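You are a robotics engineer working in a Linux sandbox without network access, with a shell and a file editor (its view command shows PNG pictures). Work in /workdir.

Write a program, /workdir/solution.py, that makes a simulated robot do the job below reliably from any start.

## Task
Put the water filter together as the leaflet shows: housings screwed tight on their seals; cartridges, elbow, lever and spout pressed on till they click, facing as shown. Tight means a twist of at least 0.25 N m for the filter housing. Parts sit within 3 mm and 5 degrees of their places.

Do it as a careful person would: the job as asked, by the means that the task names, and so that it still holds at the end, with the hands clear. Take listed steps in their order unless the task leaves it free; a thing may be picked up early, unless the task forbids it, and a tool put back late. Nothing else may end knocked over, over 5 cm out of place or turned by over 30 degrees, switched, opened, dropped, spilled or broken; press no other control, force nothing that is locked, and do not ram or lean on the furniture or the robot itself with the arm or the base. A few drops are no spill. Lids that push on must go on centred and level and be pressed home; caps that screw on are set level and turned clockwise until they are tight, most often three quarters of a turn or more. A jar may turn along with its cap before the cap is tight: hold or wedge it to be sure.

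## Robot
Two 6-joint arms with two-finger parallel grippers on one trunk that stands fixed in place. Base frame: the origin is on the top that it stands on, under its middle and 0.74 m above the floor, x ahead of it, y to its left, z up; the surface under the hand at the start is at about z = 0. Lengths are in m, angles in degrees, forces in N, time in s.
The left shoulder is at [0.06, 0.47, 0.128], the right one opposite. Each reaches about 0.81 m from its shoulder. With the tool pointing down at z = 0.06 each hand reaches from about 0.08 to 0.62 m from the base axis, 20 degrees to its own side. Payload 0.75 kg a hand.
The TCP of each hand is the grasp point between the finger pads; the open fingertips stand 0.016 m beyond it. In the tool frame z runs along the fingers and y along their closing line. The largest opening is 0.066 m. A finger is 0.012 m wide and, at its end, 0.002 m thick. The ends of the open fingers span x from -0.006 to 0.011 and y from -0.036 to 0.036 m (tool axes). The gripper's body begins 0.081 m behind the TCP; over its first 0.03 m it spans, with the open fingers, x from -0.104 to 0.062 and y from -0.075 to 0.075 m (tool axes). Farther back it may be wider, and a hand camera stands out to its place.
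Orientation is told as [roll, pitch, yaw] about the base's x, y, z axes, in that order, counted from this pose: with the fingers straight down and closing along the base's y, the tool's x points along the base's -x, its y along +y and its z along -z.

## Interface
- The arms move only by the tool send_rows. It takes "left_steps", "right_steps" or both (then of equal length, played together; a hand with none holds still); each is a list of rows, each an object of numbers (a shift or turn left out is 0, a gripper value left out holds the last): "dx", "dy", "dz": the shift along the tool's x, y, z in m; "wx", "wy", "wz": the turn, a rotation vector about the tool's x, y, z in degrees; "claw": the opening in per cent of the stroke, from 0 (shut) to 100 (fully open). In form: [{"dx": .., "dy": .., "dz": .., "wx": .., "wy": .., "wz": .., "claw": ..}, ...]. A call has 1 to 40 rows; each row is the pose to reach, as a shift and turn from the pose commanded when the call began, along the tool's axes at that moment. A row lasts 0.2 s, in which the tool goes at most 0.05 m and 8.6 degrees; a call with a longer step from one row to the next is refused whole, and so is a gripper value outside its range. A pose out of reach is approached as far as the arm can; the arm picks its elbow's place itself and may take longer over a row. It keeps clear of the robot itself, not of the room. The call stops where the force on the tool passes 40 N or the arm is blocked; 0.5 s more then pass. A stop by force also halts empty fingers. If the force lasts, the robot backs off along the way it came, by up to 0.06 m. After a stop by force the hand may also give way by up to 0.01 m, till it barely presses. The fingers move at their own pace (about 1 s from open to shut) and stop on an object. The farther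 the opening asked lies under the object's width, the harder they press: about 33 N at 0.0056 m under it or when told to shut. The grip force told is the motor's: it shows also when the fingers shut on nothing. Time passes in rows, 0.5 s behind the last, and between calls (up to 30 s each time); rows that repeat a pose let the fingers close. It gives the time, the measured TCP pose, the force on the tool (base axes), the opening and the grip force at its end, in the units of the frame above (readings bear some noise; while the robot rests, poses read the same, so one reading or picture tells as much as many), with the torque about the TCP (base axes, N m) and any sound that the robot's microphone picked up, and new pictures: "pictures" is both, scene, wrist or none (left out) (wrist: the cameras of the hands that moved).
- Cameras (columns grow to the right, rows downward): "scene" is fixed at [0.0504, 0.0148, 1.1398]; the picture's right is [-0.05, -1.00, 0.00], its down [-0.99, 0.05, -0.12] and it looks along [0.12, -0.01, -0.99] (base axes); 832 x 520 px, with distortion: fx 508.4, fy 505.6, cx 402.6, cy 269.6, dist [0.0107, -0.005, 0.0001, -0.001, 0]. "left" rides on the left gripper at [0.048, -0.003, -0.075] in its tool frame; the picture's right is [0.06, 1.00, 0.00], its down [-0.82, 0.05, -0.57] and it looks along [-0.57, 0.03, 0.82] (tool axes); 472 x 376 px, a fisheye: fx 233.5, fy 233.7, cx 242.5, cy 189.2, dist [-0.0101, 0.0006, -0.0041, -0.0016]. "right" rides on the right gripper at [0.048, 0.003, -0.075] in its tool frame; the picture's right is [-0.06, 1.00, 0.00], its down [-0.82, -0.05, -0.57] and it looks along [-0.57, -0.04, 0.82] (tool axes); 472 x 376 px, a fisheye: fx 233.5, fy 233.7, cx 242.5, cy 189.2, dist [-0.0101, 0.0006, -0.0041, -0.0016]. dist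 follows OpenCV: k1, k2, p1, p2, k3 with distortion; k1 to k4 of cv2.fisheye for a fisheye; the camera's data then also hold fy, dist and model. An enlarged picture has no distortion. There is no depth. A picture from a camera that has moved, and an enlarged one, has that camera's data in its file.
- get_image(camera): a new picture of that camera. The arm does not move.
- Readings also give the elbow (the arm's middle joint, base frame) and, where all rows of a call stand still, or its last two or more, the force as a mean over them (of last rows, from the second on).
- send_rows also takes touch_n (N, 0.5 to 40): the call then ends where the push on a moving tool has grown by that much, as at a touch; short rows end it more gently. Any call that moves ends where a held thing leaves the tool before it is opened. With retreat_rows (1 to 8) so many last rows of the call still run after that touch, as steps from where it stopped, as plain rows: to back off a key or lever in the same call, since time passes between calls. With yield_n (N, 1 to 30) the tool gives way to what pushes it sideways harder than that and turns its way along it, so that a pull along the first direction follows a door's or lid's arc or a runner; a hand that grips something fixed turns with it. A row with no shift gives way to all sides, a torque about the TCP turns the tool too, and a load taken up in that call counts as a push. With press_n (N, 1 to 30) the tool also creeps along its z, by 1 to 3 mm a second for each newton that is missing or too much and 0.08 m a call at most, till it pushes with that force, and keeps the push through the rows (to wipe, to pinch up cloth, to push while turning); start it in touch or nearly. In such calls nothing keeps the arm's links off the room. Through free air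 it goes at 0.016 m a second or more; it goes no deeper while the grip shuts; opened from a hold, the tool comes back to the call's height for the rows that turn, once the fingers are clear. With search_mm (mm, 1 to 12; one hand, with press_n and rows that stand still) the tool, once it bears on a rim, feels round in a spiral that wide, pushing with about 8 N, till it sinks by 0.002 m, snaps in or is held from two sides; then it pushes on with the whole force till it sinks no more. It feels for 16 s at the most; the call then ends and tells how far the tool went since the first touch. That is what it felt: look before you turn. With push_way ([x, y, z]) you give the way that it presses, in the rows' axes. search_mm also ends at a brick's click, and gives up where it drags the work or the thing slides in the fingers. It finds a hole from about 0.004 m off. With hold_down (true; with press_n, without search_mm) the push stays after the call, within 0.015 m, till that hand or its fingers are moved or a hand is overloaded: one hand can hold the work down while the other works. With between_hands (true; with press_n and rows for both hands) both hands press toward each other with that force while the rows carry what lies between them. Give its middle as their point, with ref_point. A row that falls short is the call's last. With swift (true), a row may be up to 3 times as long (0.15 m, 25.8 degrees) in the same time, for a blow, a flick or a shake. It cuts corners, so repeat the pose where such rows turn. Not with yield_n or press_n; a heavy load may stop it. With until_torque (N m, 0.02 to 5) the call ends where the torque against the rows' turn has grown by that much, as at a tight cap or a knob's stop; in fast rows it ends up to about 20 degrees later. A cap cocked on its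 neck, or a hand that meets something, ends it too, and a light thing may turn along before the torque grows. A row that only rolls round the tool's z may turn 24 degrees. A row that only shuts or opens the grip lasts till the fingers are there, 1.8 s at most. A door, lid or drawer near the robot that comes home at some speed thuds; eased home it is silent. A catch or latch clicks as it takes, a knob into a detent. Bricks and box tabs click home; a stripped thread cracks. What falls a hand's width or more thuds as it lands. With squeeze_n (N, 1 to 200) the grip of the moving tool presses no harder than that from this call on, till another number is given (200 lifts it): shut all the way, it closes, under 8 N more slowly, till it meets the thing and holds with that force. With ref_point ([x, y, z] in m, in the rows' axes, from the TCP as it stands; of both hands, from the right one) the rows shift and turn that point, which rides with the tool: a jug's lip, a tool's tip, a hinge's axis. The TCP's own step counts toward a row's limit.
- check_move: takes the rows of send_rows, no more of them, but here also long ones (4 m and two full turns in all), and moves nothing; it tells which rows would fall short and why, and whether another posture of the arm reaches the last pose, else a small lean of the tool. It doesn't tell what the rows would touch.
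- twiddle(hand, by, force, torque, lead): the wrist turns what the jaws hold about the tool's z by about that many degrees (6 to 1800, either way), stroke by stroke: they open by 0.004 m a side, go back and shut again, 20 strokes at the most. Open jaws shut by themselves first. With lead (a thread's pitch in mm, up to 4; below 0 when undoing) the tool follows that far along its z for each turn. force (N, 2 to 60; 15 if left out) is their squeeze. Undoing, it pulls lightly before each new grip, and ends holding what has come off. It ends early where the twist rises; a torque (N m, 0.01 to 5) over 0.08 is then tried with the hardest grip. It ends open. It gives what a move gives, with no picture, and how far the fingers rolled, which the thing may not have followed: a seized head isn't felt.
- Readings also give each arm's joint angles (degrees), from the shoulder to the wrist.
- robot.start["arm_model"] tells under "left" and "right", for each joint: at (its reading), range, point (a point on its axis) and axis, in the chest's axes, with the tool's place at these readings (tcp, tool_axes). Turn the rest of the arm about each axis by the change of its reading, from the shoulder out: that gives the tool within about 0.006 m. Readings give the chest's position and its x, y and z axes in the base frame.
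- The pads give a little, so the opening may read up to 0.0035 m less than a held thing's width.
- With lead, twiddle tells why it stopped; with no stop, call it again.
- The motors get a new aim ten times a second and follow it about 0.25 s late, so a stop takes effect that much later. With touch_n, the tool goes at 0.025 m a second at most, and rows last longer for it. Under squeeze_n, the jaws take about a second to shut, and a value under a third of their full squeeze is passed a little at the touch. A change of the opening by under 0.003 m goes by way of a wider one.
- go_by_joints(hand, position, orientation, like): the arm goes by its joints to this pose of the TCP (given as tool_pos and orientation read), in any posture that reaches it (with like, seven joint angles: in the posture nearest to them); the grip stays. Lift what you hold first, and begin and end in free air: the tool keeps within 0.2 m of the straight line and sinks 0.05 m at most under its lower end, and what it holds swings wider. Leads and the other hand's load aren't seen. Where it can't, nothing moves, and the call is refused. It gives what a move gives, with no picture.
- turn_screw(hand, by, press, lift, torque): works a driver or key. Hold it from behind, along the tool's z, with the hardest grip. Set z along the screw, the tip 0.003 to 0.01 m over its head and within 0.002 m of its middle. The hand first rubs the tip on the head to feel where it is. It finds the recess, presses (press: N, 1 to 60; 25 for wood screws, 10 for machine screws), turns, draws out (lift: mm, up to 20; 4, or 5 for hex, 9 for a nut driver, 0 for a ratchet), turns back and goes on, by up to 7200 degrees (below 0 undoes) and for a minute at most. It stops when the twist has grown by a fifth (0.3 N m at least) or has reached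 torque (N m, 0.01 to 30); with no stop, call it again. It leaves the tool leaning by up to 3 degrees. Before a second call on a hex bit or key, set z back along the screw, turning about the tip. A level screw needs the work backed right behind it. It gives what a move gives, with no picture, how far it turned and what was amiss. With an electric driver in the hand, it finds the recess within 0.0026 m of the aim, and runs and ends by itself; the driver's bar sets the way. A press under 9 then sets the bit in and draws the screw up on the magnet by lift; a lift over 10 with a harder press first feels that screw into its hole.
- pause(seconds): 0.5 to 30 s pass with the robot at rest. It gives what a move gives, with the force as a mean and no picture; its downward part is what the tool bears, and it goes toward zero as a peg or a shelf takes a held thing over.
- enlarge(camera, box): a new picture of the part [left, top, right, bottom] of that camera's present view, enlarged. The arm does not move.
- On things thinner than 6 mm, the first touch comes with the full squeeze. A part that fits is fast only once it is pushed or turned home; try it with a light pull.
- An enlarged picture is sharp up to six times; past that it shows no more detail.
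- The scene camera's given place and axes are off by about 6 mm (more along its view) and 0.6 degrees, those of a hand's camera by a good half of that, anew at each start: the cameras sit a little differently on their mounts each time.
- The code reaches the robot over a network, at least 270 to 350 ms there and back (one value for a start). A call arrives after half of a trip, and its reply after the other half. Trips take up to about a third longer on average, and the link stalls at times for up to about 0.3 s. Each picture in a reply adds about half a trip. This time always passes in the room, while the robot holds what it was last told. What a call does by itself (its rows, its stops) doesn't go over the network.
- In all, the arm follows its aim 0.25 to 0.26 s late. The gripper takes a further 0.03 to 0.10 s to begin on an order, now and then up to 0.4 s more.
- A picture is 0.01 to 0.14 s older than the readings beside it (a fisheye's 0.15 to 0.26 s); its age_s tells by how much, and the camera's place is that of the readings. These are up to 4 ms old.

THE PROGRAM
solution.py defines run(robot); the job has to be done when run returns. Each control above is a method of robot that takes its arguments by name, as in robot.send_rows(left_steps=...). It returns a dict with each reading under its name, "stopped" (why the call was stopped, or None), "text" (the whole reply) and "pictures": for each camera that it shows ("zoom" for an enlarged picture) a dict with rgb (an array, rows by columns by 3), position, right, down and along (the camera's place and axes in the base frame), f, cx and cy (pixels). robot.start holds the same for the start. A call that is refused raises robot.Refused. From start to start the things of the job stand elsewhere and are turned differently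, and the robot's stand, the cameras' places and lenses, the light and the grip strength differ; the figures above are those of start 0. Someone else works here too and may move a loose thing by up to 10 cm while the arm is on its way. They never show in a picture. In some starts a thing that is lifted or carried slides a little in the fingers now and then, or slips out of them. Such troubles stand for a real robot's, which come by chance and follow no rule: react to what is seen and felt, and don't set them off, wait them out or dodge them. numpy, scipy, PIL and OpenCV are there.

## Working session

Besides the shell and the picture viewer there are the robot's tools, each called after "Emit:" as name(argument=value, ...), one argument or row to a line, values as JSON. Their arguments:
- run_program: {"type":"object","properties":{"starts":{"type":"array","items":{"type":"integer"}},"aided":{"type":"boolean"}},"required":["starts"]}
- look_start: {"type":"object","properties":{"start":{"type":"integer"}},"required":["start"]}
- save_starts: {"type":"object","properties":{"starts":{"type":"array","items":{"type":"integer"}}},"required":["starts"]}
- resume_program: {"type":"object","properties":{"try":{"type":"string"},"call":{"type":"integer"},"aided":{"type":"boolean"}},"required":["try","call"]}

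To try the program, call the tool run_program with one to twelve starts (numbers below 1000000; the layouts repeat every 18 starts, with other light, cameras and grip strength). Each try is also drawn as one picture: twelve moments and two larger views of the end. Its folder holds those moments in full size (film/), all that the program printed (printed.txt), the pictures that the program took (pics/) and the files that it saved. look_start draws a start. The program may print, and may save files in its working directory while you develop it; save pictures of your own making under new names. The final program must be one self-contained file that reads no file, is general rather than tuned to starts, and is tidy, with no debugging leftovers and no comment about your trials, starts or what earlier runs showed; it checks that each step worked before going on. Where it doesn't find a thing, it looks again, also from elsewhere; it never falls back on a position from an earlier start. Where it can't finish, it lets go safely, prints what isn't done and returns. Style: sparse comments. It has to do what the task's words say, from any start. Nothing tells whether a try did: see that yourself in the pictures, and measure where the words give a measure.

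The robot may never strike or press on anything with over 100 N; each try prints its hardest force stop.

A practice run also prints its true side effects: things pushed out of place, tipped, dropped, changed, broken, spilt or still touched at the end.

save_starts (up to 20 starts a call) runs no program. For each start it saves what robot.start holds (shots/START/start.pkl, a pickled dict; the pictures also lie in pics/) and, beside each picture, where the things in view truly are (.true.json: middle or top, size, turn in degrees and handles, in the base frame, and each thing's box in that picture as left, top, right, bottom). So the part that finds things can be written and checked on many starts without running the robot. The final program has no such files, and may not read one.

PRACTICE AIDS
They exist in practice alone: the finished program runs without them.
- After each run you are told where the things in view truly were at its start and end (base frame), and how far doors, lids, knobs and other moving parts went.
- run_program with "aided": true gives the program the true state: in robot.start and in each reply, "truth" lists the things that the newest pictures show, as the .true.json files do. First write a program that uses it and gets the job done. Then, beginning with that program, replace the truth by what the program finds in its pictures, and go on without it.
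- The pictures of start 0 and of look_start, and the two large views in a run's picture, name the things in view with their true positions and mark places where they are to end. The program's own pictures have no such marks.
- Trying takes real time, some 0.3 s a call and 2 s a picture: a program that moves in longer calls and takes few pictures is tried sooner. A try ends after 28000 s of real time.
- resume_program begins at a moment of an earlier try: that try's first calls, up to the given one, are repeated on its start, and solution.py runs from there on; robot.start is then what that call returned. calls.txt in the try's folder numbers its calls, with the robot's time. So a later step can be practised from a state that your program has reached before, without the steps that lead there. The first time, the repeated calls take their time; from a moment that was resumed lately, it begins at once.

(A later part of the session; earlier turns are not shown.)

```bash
        self.spoilt = {(side, kind): np.zeros(len(GRASPS[kind].G)) for side in SHOULDER for kind in GRASPS}
        self.spot, self.walls = None, (0.56, 0.58)
        self.enclose(CLUTTER)

    def enclose(self, clutter):
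        """Builds table and walls; things that are not yet found may stand up to the height clutter."""
        back, left = 1000 * np.array(self.walls)
        self.room = Model(block([-600, -1200, -300], [1200, 1200, 0]), block([60, -1200, -300], [1200, 1200, 1000 * clutter]),
                          block([back, -1200, 0], [1300, 1200, 1200]), block([-600, left, 0], [1200, 1300, 1200]))

    def call(self, name, **arguments):
        try:
            reply = getattr(self.robot, name)(**arguments)
        except self.robot.Refused as refusal:
            raise Trouble('a call was refused: %s' % refusal)
'''+s[b:]
s=s.replace("HAND_CAMERA = ","CLUTTER = 0.175\nHAND_CAMERA = ")
s=s.replace("View(picture, self.gains[side], side, self.readings[side], scale)","View(picture, self.gains[side], self.readings[side], scale)")
s=s.replace("""    def park(self, arm):
        if np.abs(arm.q - PARKED[arm.side]).max() > 0.15:
""","""    def parked(self, arm):
        return np.abs(arm.q - PARKED[arm.side]).max() < 0.15

    def park(self, arm):
        if not self.parked(arm):
""")
s=s.replace("def sight_base(self, views, **options):","def sight_base(self, views):").replace("self.scenery(base), **options)","self.scenery(base))")
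open('src/world.py','w').write(s)
sub('calib',"scatter, others=(), start=None, least=0.6):","scatter, others=()):"); sub('calib',"S, others, start)","S, others)"); sub('calib',"fit.score > least","fit.score > 0.6")
# plan
s=open('src/plan.py').read()
s=s.replace('''    def __init__(self, world, thing, T, rise=0.04, penalty=0.0):
        self.T, self.rise, self.penalty, self.cost, self.q = T, rise, penalty, {}, {}
        for side in SHOULDER:
            self.cost[side], self.q[side] = grasp_costs(side, T, GRASPS[thing.kind], rise, world.fixed(thing))
''','''    def __init__(self, world, thing, T, rise=0.04, penalty=0.0, wary=True):
        self.T, self.penalty, self.cost, self.q, grasps = T, penalty, {}, {}, GRASPS[thing.kind]
        for side in SHOULDER:
            self.cost[side], self.q[side] = grasp_costs(side, T, grasps, rise, world.fixed(thing))
            self.cost[side] += (grasps.cost / 2 + wary * world.spoilt[side, thing.kind])[:, None]

    def keep_to(self, arm):
        """Leaves only the grasp that an arm has now."""
        for side in SHOULDER:
            self.cost[side][:], self.q[side][:] = np.inf, arm.q
        self.cost[arm.side][arm.row] = 0
''')
s=s.replace("self.thing, self.end, self.cost, grasps = thing, end, np.inf, GRASPS[thing.kind]","self.thing, self.end, self.cost = thing, end, np.inf")
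s=s.replace(" + (grasps.cost + thing.spoilt[side])[:, None, None]","")
s=s.replace("self.cost, self.side, self.k = cost[k, i, j]","self.cost, self.side, self.row = cost[k, i, j]")
s=s.replace("""    stops = [Stop(world, thing, thing.T), *goals]
""","""    stops = [Stop(world, thing, thing.T), *goals]
    for arm in world.arms.values():
        if arm.held is thing:
            stops[0].keep_to(arm)
""")
s=s.replace("stops += [Stop(world, thing, T, penalty=2 + 2 * (T[2, 2] < thing.T[2, 2] - 0.5)) for T in free_spots(world, thing, 30)]","stops += [Stop(world, thing, T, 0.04, 2 + 2 * (T[2, 2] < thing.T[2, 2] - 0.5), False) for T in free_spots(world, thing, 30)]")
s=s.replace("""np.concatenate([stop.cost[side].min(1) + (GRASPS[thing.kind].cost + thing.spoilt[side]) / 2
                                         for side in SHOULDER]) for stop in stops])""","""np.concatenate([stop.cost[side].min(1) for side in SHOULDER]) for stop in stops])""")
a=s.index("class Stroke")
s=s[:a]+'''class Stroke:
    """The best grasp to turn a seated part with, and how far it goes toward an angle (degrees, about z)."""

    def __init__(self, world, thing, angle):
        self.thing, self.cost = thing, np.inf
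        turns = np.linspace(0, angle, int(abs(angle) / 15.01) + 2)
        stops = [Stop(world, thing, thing.T @ pose(rz(a)), 0.004) for a in turns[:1 if thing.kind in ROUND else None]]
        for side in SHOULDER:
            if thing.kind in ROUND:
                cost, q = (np.array([np.roll(x[side], round(-a / 15), 1) for a in turns]) for x in (stops[0].cost, stops[0].q))
            else:
                cost, q = np.array([stop.cost[side] for stop in stops]), np.array([stop.q[side] for stop in stops])
            cost[1:][~(np.abs(np.diff(q[..., 0, :], axis=0)).max(-1) < 0.6)] = np.inf
            cost = np.maximum.accumulate(cost)[1:] + 1.5 * (len(turns) - 1) / np.arange(1, len(turns))[:, None, None]
            n, k, i = np.unravel_index(np.argmin(cost), cost.shape)
            if cost[n, k, i] < self.cost:
                self.cost, self.side, self.row, self.angle, self.pick = cost[n, k, i], side, k, turns[n + 1], q[0, k, i]
        if np.isinf(self.cost):
            raise Trouble('no hand can turn the %s' % thing.kind)
'''
open('src/plan.py','w').write(s)
EOF
cat > src/find.py <<'EOF'


# ---- Finding things

WANTED = {'base': 1, 'leaflet': 1, 'tray': 2, 'housing': 2, 'carbon': 1, 'seal': 2, 'lever': 1, 'sediment': 1, 'spout': 1, 'elbow': 1}
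AREAS = [(x, s * y) for s in (1, -1) for x, y in ((0.2, 0.13), (0.48, 0.13), (0.48, 0.45), (0.2, 0.45))]


@lru_cache(None)
def template(kind, direction):
    """Some points, tangents and colours of a model's outline, seen from a direction."""
    model = MODELS[kind]
    p, along, _, inner, outer = silhouette(model, pose(), model.middle + 0.45 * unit(np.array(direction)), 500)
    some = np.flatnonzero(~akin(inner, outer))
    some = some[(np.arange(70) * 0.618 % 1 * len(some)).astype(int)] if len(some) else some
    return p[some], along[some], inner[some]


def widened(image, pixels):
    return cv2.dilate(image, np.ones((2 * int(pixels + 0.5) + 1,) * 2, np.uint8))


def edge_maps(view, known):
    """The strength of a view's edges in eight directions, without those that known things explain."""
    tone = np.stack(tones(cv2.GaussianBlur(view.image, (0, 0), 0.8)), -1) * np.float32([0.4, 0.55, 0.55])
    gx, gy = cv2.Sobel(tone, -1, 1, 0), cv2.Sobel(tone, -1, 0, 1)
    xx, yy, xy = (gx * gx).sum(-1), (gy * gy).sum(-1), (gx * gy).sum(-1)
    explained = np.zeros_like(xx)
    for model, T in known:
        u, v = np.round(contour(view, model, T)[1]).astype(int).T
        explained[v, u] = 1
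    strength = (xx + yy) / (xx + yy + 0.12 ** 2) * (1 - 0.7 * widened(explained, 2))
    return [np.float32(strength * np.maximum(0, ((yy - xx) * np.cos(a) - 2 * xy * np.sin(a)) / (xx + yy + 1e-9)) ** 2)
            for a in np.arange(8) * np.pi / 4]


def matches(view, kind, rest, maps):
    """Scores and poses of the best matches of a thing's outline, over the table and all round."""
    model, eye, size = MODELS[kind], view.T[:3, 3], np.array(view.rgb.shape[1::-1])
    rest = pose(p=apply(rest, model.middle) * [-1, -1, 0]) @ rest
    middle, extent = apply(rest, model.middle), np.linalg.norm(apply(rest, model.corners)[:, :2], axis=1).max()
    slack, scale = 0.0015 + 0.05 * extent, view.f / (1.1 * (eye[2] - middle[2]))
    yaws = [0] if kind in ROUND and rest[2, 2] > 0.9 else np.arange(0, 360, np.degrees(2 * slack / extent))
    colours = sorted({s.colour for s in model.solids} - {None, 'white top'})
    tints = np.array([widened(np.float32(0.1 + 0.9 * looks(c, view.image)), slack * scale) for c in colours])
    near = np.array([(widened(m, slack * scale) + widened(m, 0.4 * slack * scale)) / 2 for m in maps])
    promise = widened(near.max(0) * tints.max(0), np.median(model.half) * scale)
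    grid = np.mgrid[-0.02:0.72:1.2 * slack, -0.75:0.8:1.2 * slack, 0:1].reshape(3, -1).T
    grid = grid[view.shows(view.project(grid + middle), 0)]
    grid = grid[promise[tuple(view.project(grid + middle).astype(int).T[::-1])] > 0.5]
    cells, found = np.floor(grid / 0.1) @ [100, 1, 0], []
    for cell in np.unique(cells):
        spots = grid[cells == cell]
        centre = spots.mean(0)
        for yaw in yaws:
            T = pose(rz(yaw), centre) @ rest
            p, along, inner = template(kind, tuple(np.round(5 * unit(apply(inv(T), eye) - model.middle))))
            p, left = apply(T, p), spots
            uv, J = view.project(p), view.slopes(p)
            way = np.round(heading(np.einsum('nij,nj->in', J, along @ T[:3, :3].T)) / 22.5).astype(int) % 8
            tint = np.searchsorted(colours, inner)
            for n, keep in ((10, 80), (len(p), 1)) if len(p) else ():
                at = uv[:n] + ((left - centre) @ J[:n].reshape(-1, 3).T).reshape(len(left), n, 2) + 0.5
                u, v = np.clip(at, 0, size - 1).astype(int).transpose(2, 0, 1)
                score = np.where(view.shows(at, 0), near[way[:n], v, u] * tints[tint[:n], v, u], 0.3).mean(1)
                left = left[np.argsort(-score)[:keep]]
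            found += [(score.max(), pose(p=left[0] - centre) @ T, slack, extent)] if len(p) else []
    return found


def lay(world, thing, eye):
    """Slides a thing along the line of sight till it rests on the table, a tray or the base."""
    below = [(other.model, other.T) for other in world.things if other.kind in ('tray', 'rails', 'base') and other is not thing]
    for _ in range(2 if thing.kind in GRASPS else 0):
        p, above = skin_balls(thing.model, thing.T)[:, :3], thing.middle * [1, 1, 0] + 10 * Z
        ground = np.maximum(10 - cast(below, above, unit(p - above))[0], 0)
        thing.T = pose(p=(eye - thing.middle) / (eye - thing.middle)[2] * ((ground - p[:, 2]).max())) @ thing.T
        thing.askew = np.ptp(ground[p[:, 2] < p[:, 2].min() + 0.01]) > 0.002 and thing.kind != 'seal'


def judge(world, thing, views):
    """Fits a thing in the views that show it best; tells how well it matches, or None if none shows it."""
    others = world.scenery(thing) + [(ROBOT_STAND, pose())]
    shown = [(len(contour(view, thing.model, thing.T, others)[0]), k) for k, view in enumerate(views)
             if view.shows(view.project(thing.corners)).mean() > 0.4]
    fits = [thing.refine(views[k], others, spread(0.003, 0.6), 1) for count, k in sorted(shown)[:-4:-1] if count > 25]
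    counts = np.array([fit.count for fit in fits], float)
    return np.average([fit.score * (fit.surprise < 30) for fit in fits], weights=counts ** 2) if counts.sum() > 20 else None


def find(world, kind, views, least):
    """Adds the thing of a kind that the views show best, if it matches well enough."""
    found, tried, known = [], [], world.scenery()
    for view in views:
        if view.fisheye != (kind in GRASPS):
            maps = edge_maps(view, known)
            found += [(*match, view.T[:3, 3]) for rest in POSES[kind] for match in matches(view, kind, rest, maps)]
    solid = [(ROBOT_STAND, pose())] + [(other.model, other.T) for other in world.things if other.kind not in ('tray', 'rails')]
    for score, T, slack, extent, eye in sorted(found, key=lambda match: -match[0])[:150]:
        thing = Thing(kind, T)
        lay(world, thing, eye)
        to = thing.middle - eye
        hidden = kind in GRASPS and cast(solid, eye, unit(to)[None])[0][0] < np.linalg.norm(to)
        taken = any(np.linalg.norm(other.middle - thing.middle) < 0.9 * extent for other in world.all(kind))
        if len(tried) < 10 and not (hidden or taken or any(np.abs(apply(old, thing.model.corners) - thing.corners).max() < 3 * slack for _, old, _ in tried)):
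            tilt = 10 if thing.askew else 1.5 if kind in GRASPS else 0.05
            thing.doubt, start = spread([slack, slack, 0.002 if kind in GRASPS else 0.0003], [tilt, tilt, np.degrees(slack / extent)]), thing.T
            quality = (judge(world, thing, views) or 0) - 0.15 * sum(k == kind and np.linalg.norm(p - thing.middle) < 0.015 for k, p in world.refuted)
            tried.append((quality + 0.3 * score, start, thing))
            thing.quality, thing.match = quality, score  #dev
    _, _, thing = max(tried, key=lambda row: row[0], default=(0, 0, None))
    note('  find', kind, [('%.2f' % t.match, '%.2f' % t.quality) for _, _, t in sorted(tried, key=lambda row: -row[0])[:5]], thing and (thing.askew, truth_of(thing)))  #dev
    if not thing or max(row[0] for row in tried) < least:
        return False
    world.things.append(thing)
    if kind == 'base':
        world.calibration.put_base(thing.T)
    return True


def find_rails(world, views):
    """The seals' rails lie along one side of one of the trays."""
    world.things = [thing for thing in world.things if thing.kind != 'rails']
    options = [Thing('rails', tray.T @ pose(rz(a))) for tray in world.all('tray') for a in range(0, 360, 90)]
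    for rails in options:
        rails.doubt = spread(0.001, 0.3)
    scores = [judge(world, rails, views) or 0 for rails in options]
    note('  rails', np.round(scores, 2))  #dev
    world.things += [options[np.argmax(scores)]] if options else []


def find_walls(world, views):
    """The walls stand behind the table and at its left, where its wood ends."""
    grid = np.mgrid[0.1:0.9:0.005, -0.6:0.9:0.005, 0:1][..., 0].transpose(1, 2, 0)
    wood = np.zeros(grid.shape[:2], bool)
    for view in views:
        uv = view.project(grid)
        wood |= view.shows(uv) & (looks('wood', cv2.remap(view.image, np.float32(uv), None, cv2.INTER_LINEAR)) > 0.7)
    wood = cv2.morphologyEx(np.uint8(wood), cv2.MORPH_OPEN, np.ones((7, 7), np.uint8))
    world.walls = tuple(grid[..., k][wood.sum(1 - k, keepdims=True) * wood > 25].max(initial=world.walls[k]) for k in (0, 1))
    note('  walls', np.round(world.walls, 3))  #dev


def overview(world, spot):
    """A wide and an enlarged picture of the table around a spot, from above."""
    points = np.array([[spot[0] + a, spot[1] + b, 0.02] for a in (-0.17, 0, 0.17) for b in (-0.19, 0, 0.19)])
    for arm in sorted(world.arms.values(), key=lambda arm: np.linalg.norm(SHOULDER[arm.side][:2] - spot[:2])):
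        if not arm.held:
            try:
                world.park(world.other(arm))
                world.vantage(arm, points, (0.42, 0.52), (0, 35))
            except Trouble:
                continue
            wide = world.look(arm.side)
            return [wide, world.zoom(wide, points, 0)]
    return []


def find_base(world):
    for spot in 2 * [(0.3, 0.01), *AREAS]:
        views = overview(world, np.array(spot))
        if find(world, 'base', views, 0.85):
            return world.sight_base(views[:1])
    raise Trouble('the base is nowhere to be seen')


def take_stock(world, spots=()):
    """Looks at some spots, then over the whole table, till all things are where they are thought to be."""
    world.enclose(CLUTTER)
    for least, spots in ((1.0, spots), (0.9, AREAS), (0.85, AREAS + world.rng.uniform(-0.08, 0.08, (len(AREAS), 2)))):
        views = [view for spot in spots for view in overview(world, np.array(spot))]
        keep_views(world, views)  #dev
        if len(views) > 8:
            find_walls(world, views)
        for thing in [thing for thing in world.things if thing.kind in WANTED and thing.seat is None]:
            thing.doubt = spread([0.004, 0.004, 0.001], [1, 1, 3])
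            quality = None if any(arm.held is thing for arm in world.arms.values()) else judge(world, thing, views)
            note('  judge', thing.kind, quality and round(quality, 2))  #dev
            if quality is not None and quality < 0.55:
                world.things.remove(thing)
        for kind, count in WANTED.items():
            while len(world.all(kind)) < count and find(world, kind, views, least if kind in GRASPS else 0.7):
                if kind == 'tray' and len(world.all(kind)) == count:
                    find_rails(world, views)
        if views and all(len(world.all(kind)) == count for kind, count in WANTED.items()):
            break
    if not world.all('base'):
        find_base(world)
    for arm in world.arms.values():
        world.park(arm)
    world.enclose(0)
EOF
cat > src/job.py <<'EOF'


# ---- The job

class Step:
    """A part's seat in the base's frame (mm), and how far above it the part first meets the base."""

    def __init__(self, name, kind, seat, entry):
        self.name, self.kind, self.seat, self.entry = name, kind, pose(p=np.array(seat) / 1000), entry / 1000
        self.thing, self.presses = None, 0


STEPS = (('first seal', 'seal', (-50, 30, 32), 16), ('second seal', 'seal', (50, 30, 32), 16),
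         ('elbow', 'elbow', (-72, -47, 34), 14), ('lever', 'lever', (72, -47, 40.5), 9.5),
         ('sediment cartridge', 'sediment', (-50, 30, 48), 12), ('carbon cartridge', 'carbon', (50, 30, 48), 12),
         ('first housing', 'housing', (-50, 30, 36), 112), ('second housing', 'housing', (50, 30, 36), 112),
         ('spout', 'spout', (0, -47, 34), 14))
PITCH, TIGHT = 0.003, 0.4


class Job:
    def __init__(self, world):
        self.world, self.last = world, None

    def inspect(self, thing):
        """Finds the pose of a part that lies askew, by looks from different sides."""
        world, seen = self.world, []
        arm = min(world.arms.values(), key=lambda arm: np.linalg.norm(SHOULDER[arm.side] - thing.middle))
        world.park(world.other(arm))
        thing.doubt = spread(0.004, 12)
        for _ in range(5):
            world.vantage(arm, thing.corners[::10], (0.17, 0.25), (15, 60), [thing],
                          lambda q, eyes: sum(3 * ramp(angle_between(eyes - thing.middle, way), 70, 10) for way in seen))
            view = world.zoom(world.look(arm.side), thing.corners, 25)
            fit = thing.refine(view, world.scenery(thing), spread(0.0015, 0.5), 12)
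            note('  inspect', thing.kind, round(fit.score, 2), fit.count, pg(fit.miss), truth_of(thing)); snap('inspect', view, world, thing)  #dev
            seen += [view.T[:3, 3] - thing.middle] * int(fit.good)
            if len(seen) == 3:
                thing.askew = False
                return
        self.miss(thing)

    def miss(self, thing):
        if thing.seat is None:
            self.world.things.remove(thing)
            self.world.refuted.append((thing.kind, thing.middle))
        raise Trouble('the %s is not where it was' % thing.kind)

    def grasp(self, move):
        """Closes a hand on a part, after two looks on the way in; tells the pose that the hand went for."""
        world, thing, grasps = self.world, move.thing, GRASPS[move.thing.kind]
        arm, T = world.arms[move.side], tool_at(move.side, move.pick[0])
        world.spot, self.last = thing.middle, move
        world.park(world.other(arm))
        if arm.reading.width < STROKE - 0.003:
            arm.claw(STROKE)
        arm.travel(move.pick[3])
        for distance in (0.03, 0):
            view, others = world.zoom(world.look(arm.side), thing.corners, 25), world.scenery(thing)
            thing.doubt = spread([0.006, 0.006, 0.002], [2, 2, 6])
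            fit = thing.refine(view, others, spread(0.0006, 0.3))
            note('  sight', thing.kind, round(fit.score, 2), round(fit.count), pg(fit.miss), truth_of(thing)); snap('sight', view, world, thing)  #dev
            if not fit.good:
                self.miss(thing)
            if thing.seat is not None:
                thing.seat = inv(world.calibration.base()) @ thing.T
            T = min(thing.T @ grasps.G[move.row], key=lambda option: np.linalg.norm(option - T))
            arm.slide(backed(T, distance), 0.3)
            arm.trim(backed(T, distance), within=0.0012)
            if distance:
                arm.claw(grasps.opening[move.row])
        if thing.kind == 'seal' and grasps.cost[move.row]:
            arm.slide(raised(T, -0.002), 0.1, 2)
        self.close(arm, thing, move.row)
        return arm, T

    def close(self, arm, thing, row):
        arm.claw(0)
        note('  width', mm(arm.reading.width))  #dev
        if abs(arm.reading.width + 0.001 - GRASPS[thing.kind].width[row]) > 0.004:
            raise Trouble('the fingers missed the %s' % thing.kind)
        arm.held, arm.grip, arm.row = thing, inv(arm.T) @ thing.T, row
        arm.grip[1, 3] -= apply(arm.grip, arm.pinch)[1]

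    def let_go(self, arm):
        thing = arm.held
        self.world.scenery()
        if thing.seat is not None:
            thing.seat = inv(self.world.calibration.base()) @ thing.T
        arm.held = None
        arm.claw(arm.reading.width + 0.022)

    def release(self, arm):
        self.let_go(arm)
        arm.slide(backed(arm.T, STAND_OFF), 0.4)

    def put_down(self, arm, move):
        goal = move.end.T
        arm.travel(move.place[1])
        if arm.held.kind in ROUND:
            goal = goal @ pose(rz(heading((inv(goal) @ arm.T @ arm.grip)[:, 0])))
        self.place(arm, raised(goal, 0.012))
        arm.slide(raised(goal, -0.002) @ inv(arm.grip), 0.12)
        arm.held.askew = arm.held.kind not in ROUND
        self.release(arm)

    def bring(self, step):
        """Takes a part, by way of the table if need be, and holds it over its seat; tells the seat as it will go in."""
        world, yaws = self.world, (0,) if step.kind in ROUND else range(-180, 180, 30)
        for _ in range(5):
            arm = next((arm for arm in world.arms.values() if arm.held), None)
            things = [arm.held] if arm else [thing for thing in world.all(step.kind) if thing.seat is None]
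            seat, moves = raised(world.calibration.base() @ step.seat, 0.005 * (step.kind == 'seal')), []
            for thing in things:
                if thing.askew:
                    self.inspect(thing)
                goals = [Stop(world, thing, seat @ pose(rz(a)), step.entry + 0.02, (1.5 + abs(a) / 180) * (a != 0)) for a in yaws]
                move = first_move(world, thing, goals)
                moves += [(move.cost + 9 * (move.end not in goals), len(moves), move.end in goals, move)] if move else []
            if not moves:
                raise Trouble('no %s can be brought to its place' % step.kind)
            _, _, direct, move = min(moves)
            note('PLAN', step.name, move.side, direct, round(move.cost, 2), 'row', move.row, 'lean %.0f %.0f' % tuple(angle_between(tool_at(move.side, q[0])[:3, 2], -Z) for q in (move.pick, move.place)), 'yaw %.0f' % heading((inv(seat) @ move.end.T)[:, 0]))  #dev
            if not arm:
                arm, _ = self.grasp(move)
                arm.slide(raised(arm.T, 0.04), 0.4)
                world.refuted.clear()
                dev_drop(arm, step)  #dev
            world.park(world.other(arm))
            if direct:
                arm.travel(move.place[1])
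                return arm, step.seat @ pose(rz(heading((inv(seat) @ move.end.T)[:, 0])))
            self.put_down(arm, move)
        raise Trouble('the %s does not come to lie in a useful way' % step.kind)

    def watch(self, arm, step):
        """Takes the other hand's camera to a side view of the work."""
        world, across, base = self.world, arm.T[:3, 1], self.world.calibration.base()
        points = apply(base @ step.seat, np.outer([0, 0.01, 0.03, 0.05], Z) + step.entry * Z)
        world.vantage(world.other(arm), np.vstack([points, points, apply(base, BASE_MARKS)]), (0.24, 0.4), (30, 75), [arm.held],
                      lambda q, eyes: 1 - np.abs(unit(eyes - points[0]) @ across))

    def behold(self, arm, thing, socket):
        """Enlarged views of a part at the base from both hands, and the pose of the base that they agree on."""
        world, (foot,) = self.world, self.world.all('base')
        others, wide = world.scenery(foot), world.look(arm.side)
        views = [world.zoom(wide, np.vstack([thing.corners, socket]), 12)]
        world.calibration.loosen_base(0.001, 0.3)
        fit = world.sight_base([wide, *views])
        base, seen = wide.T @ fit.in_camera if fit.good else world.calibration.base(), fit.good
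        anchor = fit  #dev
        if not world.parked(world.other(arm)):
            far = world.zoom(world.look(world.other(arm).side), np.vstack([thing.corners, foot.corners]), 5)
            anchor = Fit([far], foot.model, base, spread(0.003, 0.5), others)
            if anchor.score > 0.6:
                far.T = base @ inv(anchor.T) @ far.T
                views, seen = [far, *views], True
        note('  base %.2f/%d anchor %.2f/%d %s' % (fit.score, fit.count, anchor.score, anchor.count, pg(anchor.miss)))  #dev
        if not seen:
            raise Trouble('the base is not where it was')
        return views, base

    def measure(self, arm, socket, slip):
        """Finds the held part in the hand, where it may have slid by about slip; tells the pose of the base."""
        world, thing = self.world, arm.held
        views, base = self.behold(arm, thing, socket)
        for wider in (1, 3):
            others, shift, turn = world.scenery(thing), wider * slip, wider * 1200 * slip
            thing.doubt = spread([shift, 0.001, shift], [turn / 3, turn, turn / 2], arm.T[:3, :3], thing.middle - apply(thing.T, arm.pinch))
            old = thing.T  #dev
            fits = [thing.refine(view, others, spread(0.0005, 0.3), 5 * wider) for view in views]
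            note('  measure', ['%.2f/%d' % (f.score, f.count) for f in fits], pg(gap(thing.T, old, old[:3, 3])), truth_of(thing))  #dev
            if all(fit.good for fit in fits if fit.count > 20):
                break
        for k, view in enumerate(views): snap('measure%d' % k, view, world, thing, *world.all('base'))  #dev
        if not any(fit.good for fit in fits):
            raise Trouble('the %s cannot be made out in the hand' % thing.kind)
        arm.grip = inv(arm.T) @ thing.T
        return base

    def place(self, arm, T, speed=0.3):
        arm.slide(T @ inv(arm.grip), speed)
        arm.trim(T @ inv(arm.grip), T[:3, 3])

    def off(self, arm, T):
        return gap(arm.T @ arm.grip, T, T[:3, 3])

    def insert(self, arm, seat, entry, depth, hovering=False):
        """Leads the held part's lower end a little way in; tells its seat as the cameras saw it."""
        world, thing = self.world, arm.held
        socket = apply(world.calibration.base() @ seat, rz(np.arange(0, 360, 90)) @ [thing.model.half[0] + 0.003, 0, entry])
        for offset in [0 * X, 0 * X, *(rz(np.arange(0, 720, 144)) @ X * 0.0018)]:
            for _ in range(3):
                goal = self.measure(arm, socket, 0.002 if hovering else 0.0035) @ seat
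                if thing.kind in ROUND:
                    goal = goal @ pose(rz(heading((inv(goal) @ thing.T)[:, 0])))
                aim = pose(p=offset) @ goal
                close, hovering = hovering and np.linalg.norm(self.off(arm, aim)[:2]) < 0.004, True
                self.place(arm, raised(aim, entry + 0.005), 0.2)
                if close:
                    break
            note('  hover', pg(self.off(arm, goal)))  #dev
            arm.slide(raised(aim, entry - depth) @ inv(arm.grip), 0.12)
            note('  lowered', pg(self.off(arm, goal)), force_of(arm), world.sounds)  #dev
            if self.off(arm, goal)[2] < entry - depth / 2:
                return goal
            arm.slide(raised(aim, entry + 0.006) @ inv(arm.grip), 0.2)
        raise Trouble('the %s does not go in' % thing.kind)

    def check(self, arm, step):
        """Measures how far a part that was let go stands above its seat (m), and how it is turned (degrees)."""
        world, thing = self.world, step.thing
        views, base = self.behold(arm, thing, thing.corners)
        others = world.scenery(thing)
        thing.T = base @ raised(step.seat, thing.seat[2, 3] - step.seat[2, 3]) @ pose(rz(heading(thing.seat[:, 0])))
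        thing.doubt = spread([0.0008, 0.0008, 0.003], [3, 3, 4] if step.kind == 'seal' else [1, 1, 4], arm=thing.middle - thing.T[:3, 3])
        fits = [thing.refine(view, others, spread(0.0006, 0.3)) for view in views]
        thing.seat = inv(base) @ thing.T
        low = apply(inv(step.seat) @ thing.seat, thing.model.corners[thing.model.corners[:, 2] < 0.0001])[:, 2].max()
        note('  check', step.name, ['%.2f/%d' % (f.score, f.count) for f in fits], mm(low), 'tilt %.1f yaw %.1f' % (angle_between(thing.seat[:3, 2], Z), heading(thing.seat[:, 0])), true_seat(thing))  #dev
        for k, view in enumerate(views): snap('check%d' % k, view, world, thing)  #dev
        if not any(fit.good for fit in fits):
            thing.seat = None
            self.miss(thing)
        return low, 0 if step.kind in ROUND else heading(thing.seat[:, 0])

    def redo(self, step, why):
        step.thing.seat, step.thing.askew = None, step.kind == 'seal'
        raise Trouble('the %s %s' % (step.kind, why))

    def lay_seal(self, step, arm, goal):
        if arm:
            arm.slide(raised(goal, 0.002) @ inv(arm.grip), 0.12)
            self.release(arm)
        else:
            arm = self.world.arms[self.last.side]
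            self.world.vantage(arm, step.thing.corners[::10], (0.17, 0.25), (15, 45), [step.thing])
        if self.check(arm, step)[0] > 0.004:
            self.redo(step, 'is stuck on the neck')

    def align(self, step):
        """Turns a part that is loose in its socket to face the right way, and keeps hold of it."""
        world, thing = self.world, step.thing
        for _ in range(8):
            world.scenery()
            yaw = 0 if step.kind in ROUND else heading(thing.seat[:, 0])
            stroke = Stroke(world, thing, -yaw)
            note('STROKE', stroke.side, stroke.row, round(stroke.angle), round(stroke.cost, 1))  #dev
            arm, _ = self.grasp(stroke)
            last, pivot = abs(stroke.angle + yaw) < 0.1, apply(thing.T, arm.pinch * Z)
            angle = -heading(thing.seat[:, 0]) if last and yaw else stroke.angle
            arm.swing(arm.T, pivot, (0, angle), speed=0.4)
            if last:
                facing = world.calibration.base()[:3, :3] if yaw else rz(heading(thing.T[:, 0]))
                return arm, pose(facing, [*pivot[:2], step.seat[2, 3]])
            self.release(arm)
        raise Trouble('the %s cannot be turned round' % step.kind)

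    def press_on(self, step, arm, goal):
        """Presses straight down, harder and harder, till the part clicks."""
        world = self.world
        if arm and abs(heading(step.thing.seat[:, 0])) > 1:
            self.release(arm)
            self.check(arm, step)
            arm = None
        if not arm:
            arm, goal = self.align(step)
        aim, point, step.presses = raised(goal, -0.001), apply(goal, arm.pinch), step.presses + 1
        for force in (2, 5, 8, 12, 16, 20, 24):
            if world.sounds[-1:] == ['snap']:
                break
            arm.follow(posture_near(arm.side, aim @ inv(arm.grip), arm.q)[None], 0.12, force)
            off = gap(arm.T @ arm.grip, goal, point)
            note('  press', force, pg(self.off(arm, goal)), force_of(arm), world.sounds)  #dev
            aim = nudged(aim, -0.6 * off * [1, 1, 0, 1, 1, 1], point)
            if off[2] < -0.006:
                break
        self.release(arm)
        height, yaw = self.check(arm, step)
        if world.sounds[-1:] != ['snap']:
            if step.presses % 2:
                raise Trouble('the %s has not clicked' % step.kind)
            self.redo(step, 'does not click')
        if abs(yaw) > 3.5:
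            self.redo(step, 'faces the wrong way')

    def screw_on(self, step, arm, goal):
        """Turns a housing clockwise, stroke by stroke, till the wrist feels it tight."""
        world, thing, turned, sunk = self.world, step.thing, 0, 0
        if arm:
            arm.slide(raised(goal, 0.006) @ inv(arm.grip), 0.12, 2)
            note('  down', pg(self.off(arm, goal)), force_of(arm), world.sounds)  #dev
            self.release(arm)
            self.check(arm, step)
        world.scenery()
        stroke = Stroke(world, thing, -300)
        note('STROKE', stroke.side, stroke.row, round(stroke.angle), round(stroke.cost, 1))  #dev
        arm, start = self.grasp(stroke)
        upright, pivot = thing.T, apply(thing.T, arm.pinch)
        while True:
            at, angle, firm, before = raised(start, -sunk), 0, 0, arm.T[2, 3]
            while angle > stroke.angle and firm < 2:
                near = firm or sunk - angle * PITCH / 360 > 0.012
                end, options = (angle - 10, {}) if near else (stroke.angle, {'until_torque': 0.35})
                reply = arm.swing(at, pivot, (angle, end), PITCH / 360, speed=0.8, push=3, **options)
                while reply['stopped'] or firm == 0 and end == stroke.angle and reply[arm.side + '_wrist_torque'][2] > TIGHT:
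                    end = -((-heading((arm.T @ inv(at))[:, 0]) + 20) % 360 - 20) - 10
                    note('  stop', reply['stopped'], round(end), force_of(arm))  #dev
                    reply = arm.swing(at, pivot, (end + 10, end), PITCH / 360, speed=0.5, push=3)
                angle, firm = end, firm + 1 if reply[arm.side + '_wrist_torque'][2] > TIGHT else 0
                note('  turn', round(turned - angle), mm(sunk + before - arm.T[2, 3]), force_of(arm), world.sounds)  #dev
            turned, sunk = turned - angle, sunk + before - arm.T[2, 3]
            if firm or turned > 1600 or turned > 450 and sunk < 0.0015:
                break
            self.let_go(arm)
            arm.swing(raised(start, -sunk), pivot, (angle, 0))
            arm.trim(raised(start, -sunk), within=0.0012)
            thing.T = raised(upright, -sunk)
            self.close(arm, thing, stroke.row)
        arm.follow(arm.q[None], 0.5)
        self.release(arm)
        height, _ = self.check(arm, step)
        if height > 0.0075 and not firm:
            self.redo(step, 'has not caught the thread')
        if height > 0.003 or not firm:
            raise Trouble('the housing is not tight on its seal')

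    def mount(self, step):
        world, arm, goal = self.world, None, None
        if not step.thing or step.thing.seat is None:
            arm, seat = self.bring(step)
            step.thing, world.spot = arm.held, arm.T[:3, 3]
            self.watch(arm, step)
            world.sounds.clear()
            if step.kind == 'housing':
                goal = self.insert(arm, seat, step.entry, 0.014)
                self.place(arm, raised(goal, 0.03))
                goal = self.insert(arm, seat, 0.016, 0.006, True)
            else:
                goal = self.insert(arm, seat, step.entry, 0.007)
            step.thing.seat = seat
        {'seal': self.lay_seal, 'housing': self.screw_on}.get(step.kind, self.press_on)(step, arm, goal)

    def retreat(self, arm):
        """Gets a hand clear of things: up with what it carries, else back with open fingers."""
        world = self.world
        if arm.held and arm.held.seat is not None:
            self.let_go(arm)
        elif not arm.held and arm.reading.width < STROKE - 0.003:
            arm.claw(arm.reading.width + 0.022)
        for way in (0, 0.04, 0.075, 0.11, 0.14):
            path = straight(arm.side, arm.q, raised(arm.T, way) if arm.held else backed(arm.T, way))
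            if np.isfinite(strain(path)).all() and clearance(arm.side, path[-1], arm.balls(), world.obstacles(arm)) > 0.025:
                return way and arm.follow(path[1:], 0.3)

    def do(self, step):
        """Carries a step through; after a mishap it gets clear, looks at everything again and goes on from there."""
        world = self.world
        for attempt in range(8):
            try:
                if attempt:
                    for arm in world.arms.values():
                        self.retreat(arm)
                    for arm in world.arms.values():
                        world.park(arm)
                    take_stock(world, [world.spot[:2], world.calibration.base()[:2, 3]])
                return self.mount(step)
            except Trouble as trouble:
                print('%s: %s' % (step.name, trouble))
                note('TROUBLE', trouble)  #dev
                if self.last:
                    world.spoilt[self.last.side, self.last.thing.kind][self.last.row] += 1 + attempt
        raise Trouble('the %s failed too often' % step.name)

    def prepare(self):
        world = self.world
        for arm in world.arms.values():
            world.park(arm)
        find_base(world)
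        for arm in world.arms.values():
            world.park(world.other(arm))
            world.calibrate(arm)
        take_stock(world)

    def clear(self):
        """Lays down what is held and takes the hands away."""
        world = self.world
        for arm in world.arms.values():
            try:
                self.retreat(arm)
                if arm.held:
                    here = Stop(world, arm.held, arm.held.T)
                    here.keep_to(arm)
                    moves = [Move(arm.held, here, Stop(world, arm.held, T, wary=False)) for T in free_spots(world, arm.held, 60)]
                    for move in sorted((move for move in moves if move.cost < np.inf), key=lambda move: move.cost)[:1]:
                        self.put_down(arm, move)
                world.park(arm)
            except Trouble as trouble:
                print('The %s hand is not clear: %s' % (arm.side, trouble))


def run(robot):
    job, steps = Job(World(robot)), [Step(*step) for step in STEPS]
    steps = dev_steps(steps)  #dev
    try:
        job.prepare()
        while steps:
            job.do(steps[0])
            note('DONE', steps[0].name)  #dev
            steps.pop(0)
    except Trouble as trouble:
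        print('Stopped: %s. Not done: %s.' % (trouble, ', '.join(step.name for step in steps)))
    job.clear()
EOF
python - <<'EOF'
from sub import sub
sub('world',"self.spot, self.walls = None, (0.56, 0.58)","self.spot, self.walls, self.refuted = 0.3 * X, (0.56, 0.58), []")
sub('plan',"""    if np.isinf(total):
        raise Trouble('no grasp leads the %s to its place' % thing.kind)
    return best""","""    return best if np.isfinite(total) else None""")
s=open('src/exp.py').read()
a=s.index('def nearest_truth'); b=s.index('def aided_setup')
body=s[a:b].replace("REC.seen if KIND[t['name']] == thing.kind]","REC.known.values() if KIND[t['name']] == thing.kind]")
open('src/exp.py','w').write('\n\n'+body+'''def keep_views(world, views):
    pickle.dump(([(v.rgb, world.gains[v.side], v.side, v.T, v.f, v.fy, v.centre, v.fisheye, v.k, [T for m, T in v.blockers]) for v in views], [(t.kind, t.T, t.seat) for t in world.things], list(REC.known.values())), open('views%04d.pkl' % REC.n, 'wb'))
def dev_drop(arm, step): pass
def dev_steps(steps): return steps
main = run
def run(robot):
    global REC
    REC = R = Recorder(robot)
    try:
        main(R)
    except Exception:
        import traceback; R.say(traceback.format_exc()); print(traceback.format_exc()[-500:])
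    R.say('END cpu', time.process_time())
''')
sub('devlib',"self.f = open('log.pkl', 'wb');","self.seen, self.known = [], {}; self.f = open('log.pkl', 'wb');")
sub('devlib',"        if r.get('pictures') and r.get('truth'): self.seen = r['truth']\n","""        if r.get('pictures') and r.get('truth'):
            self.seen = r['truth']
            for t in self.seen:
                same = [k for k, o in self.known.items() if k[0] == t['name'] and o not in self.seen]
                two = t['name'] in ('filter seal', 'filter housing'); same.sort(key=lambda k: np.linalg.norm(np.subtract(self.known[k]['centre'], t['centre'])))
                have = sum(k[0] == t['name'] for k in self.known)
                if t in self.known.values(): continue
                self.known[same[0] if same and (have > two or np.linalg.norm(np.subtract(self.known[same[0]]['centre'], t['centre'])) < 0.02) else (t['name'], have)] = t
""")
EOF
cat > src/exp1.py <<'EOF'
def dev_steps(steps): return []
EOF
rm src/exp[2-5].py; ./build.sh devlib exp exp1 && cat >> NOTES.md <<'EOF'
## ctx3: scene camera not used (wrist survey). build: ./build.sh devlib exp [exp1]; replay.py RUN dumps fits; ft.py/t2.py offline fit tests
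EOF
```

```text
1838 /workdir/solution.py
```

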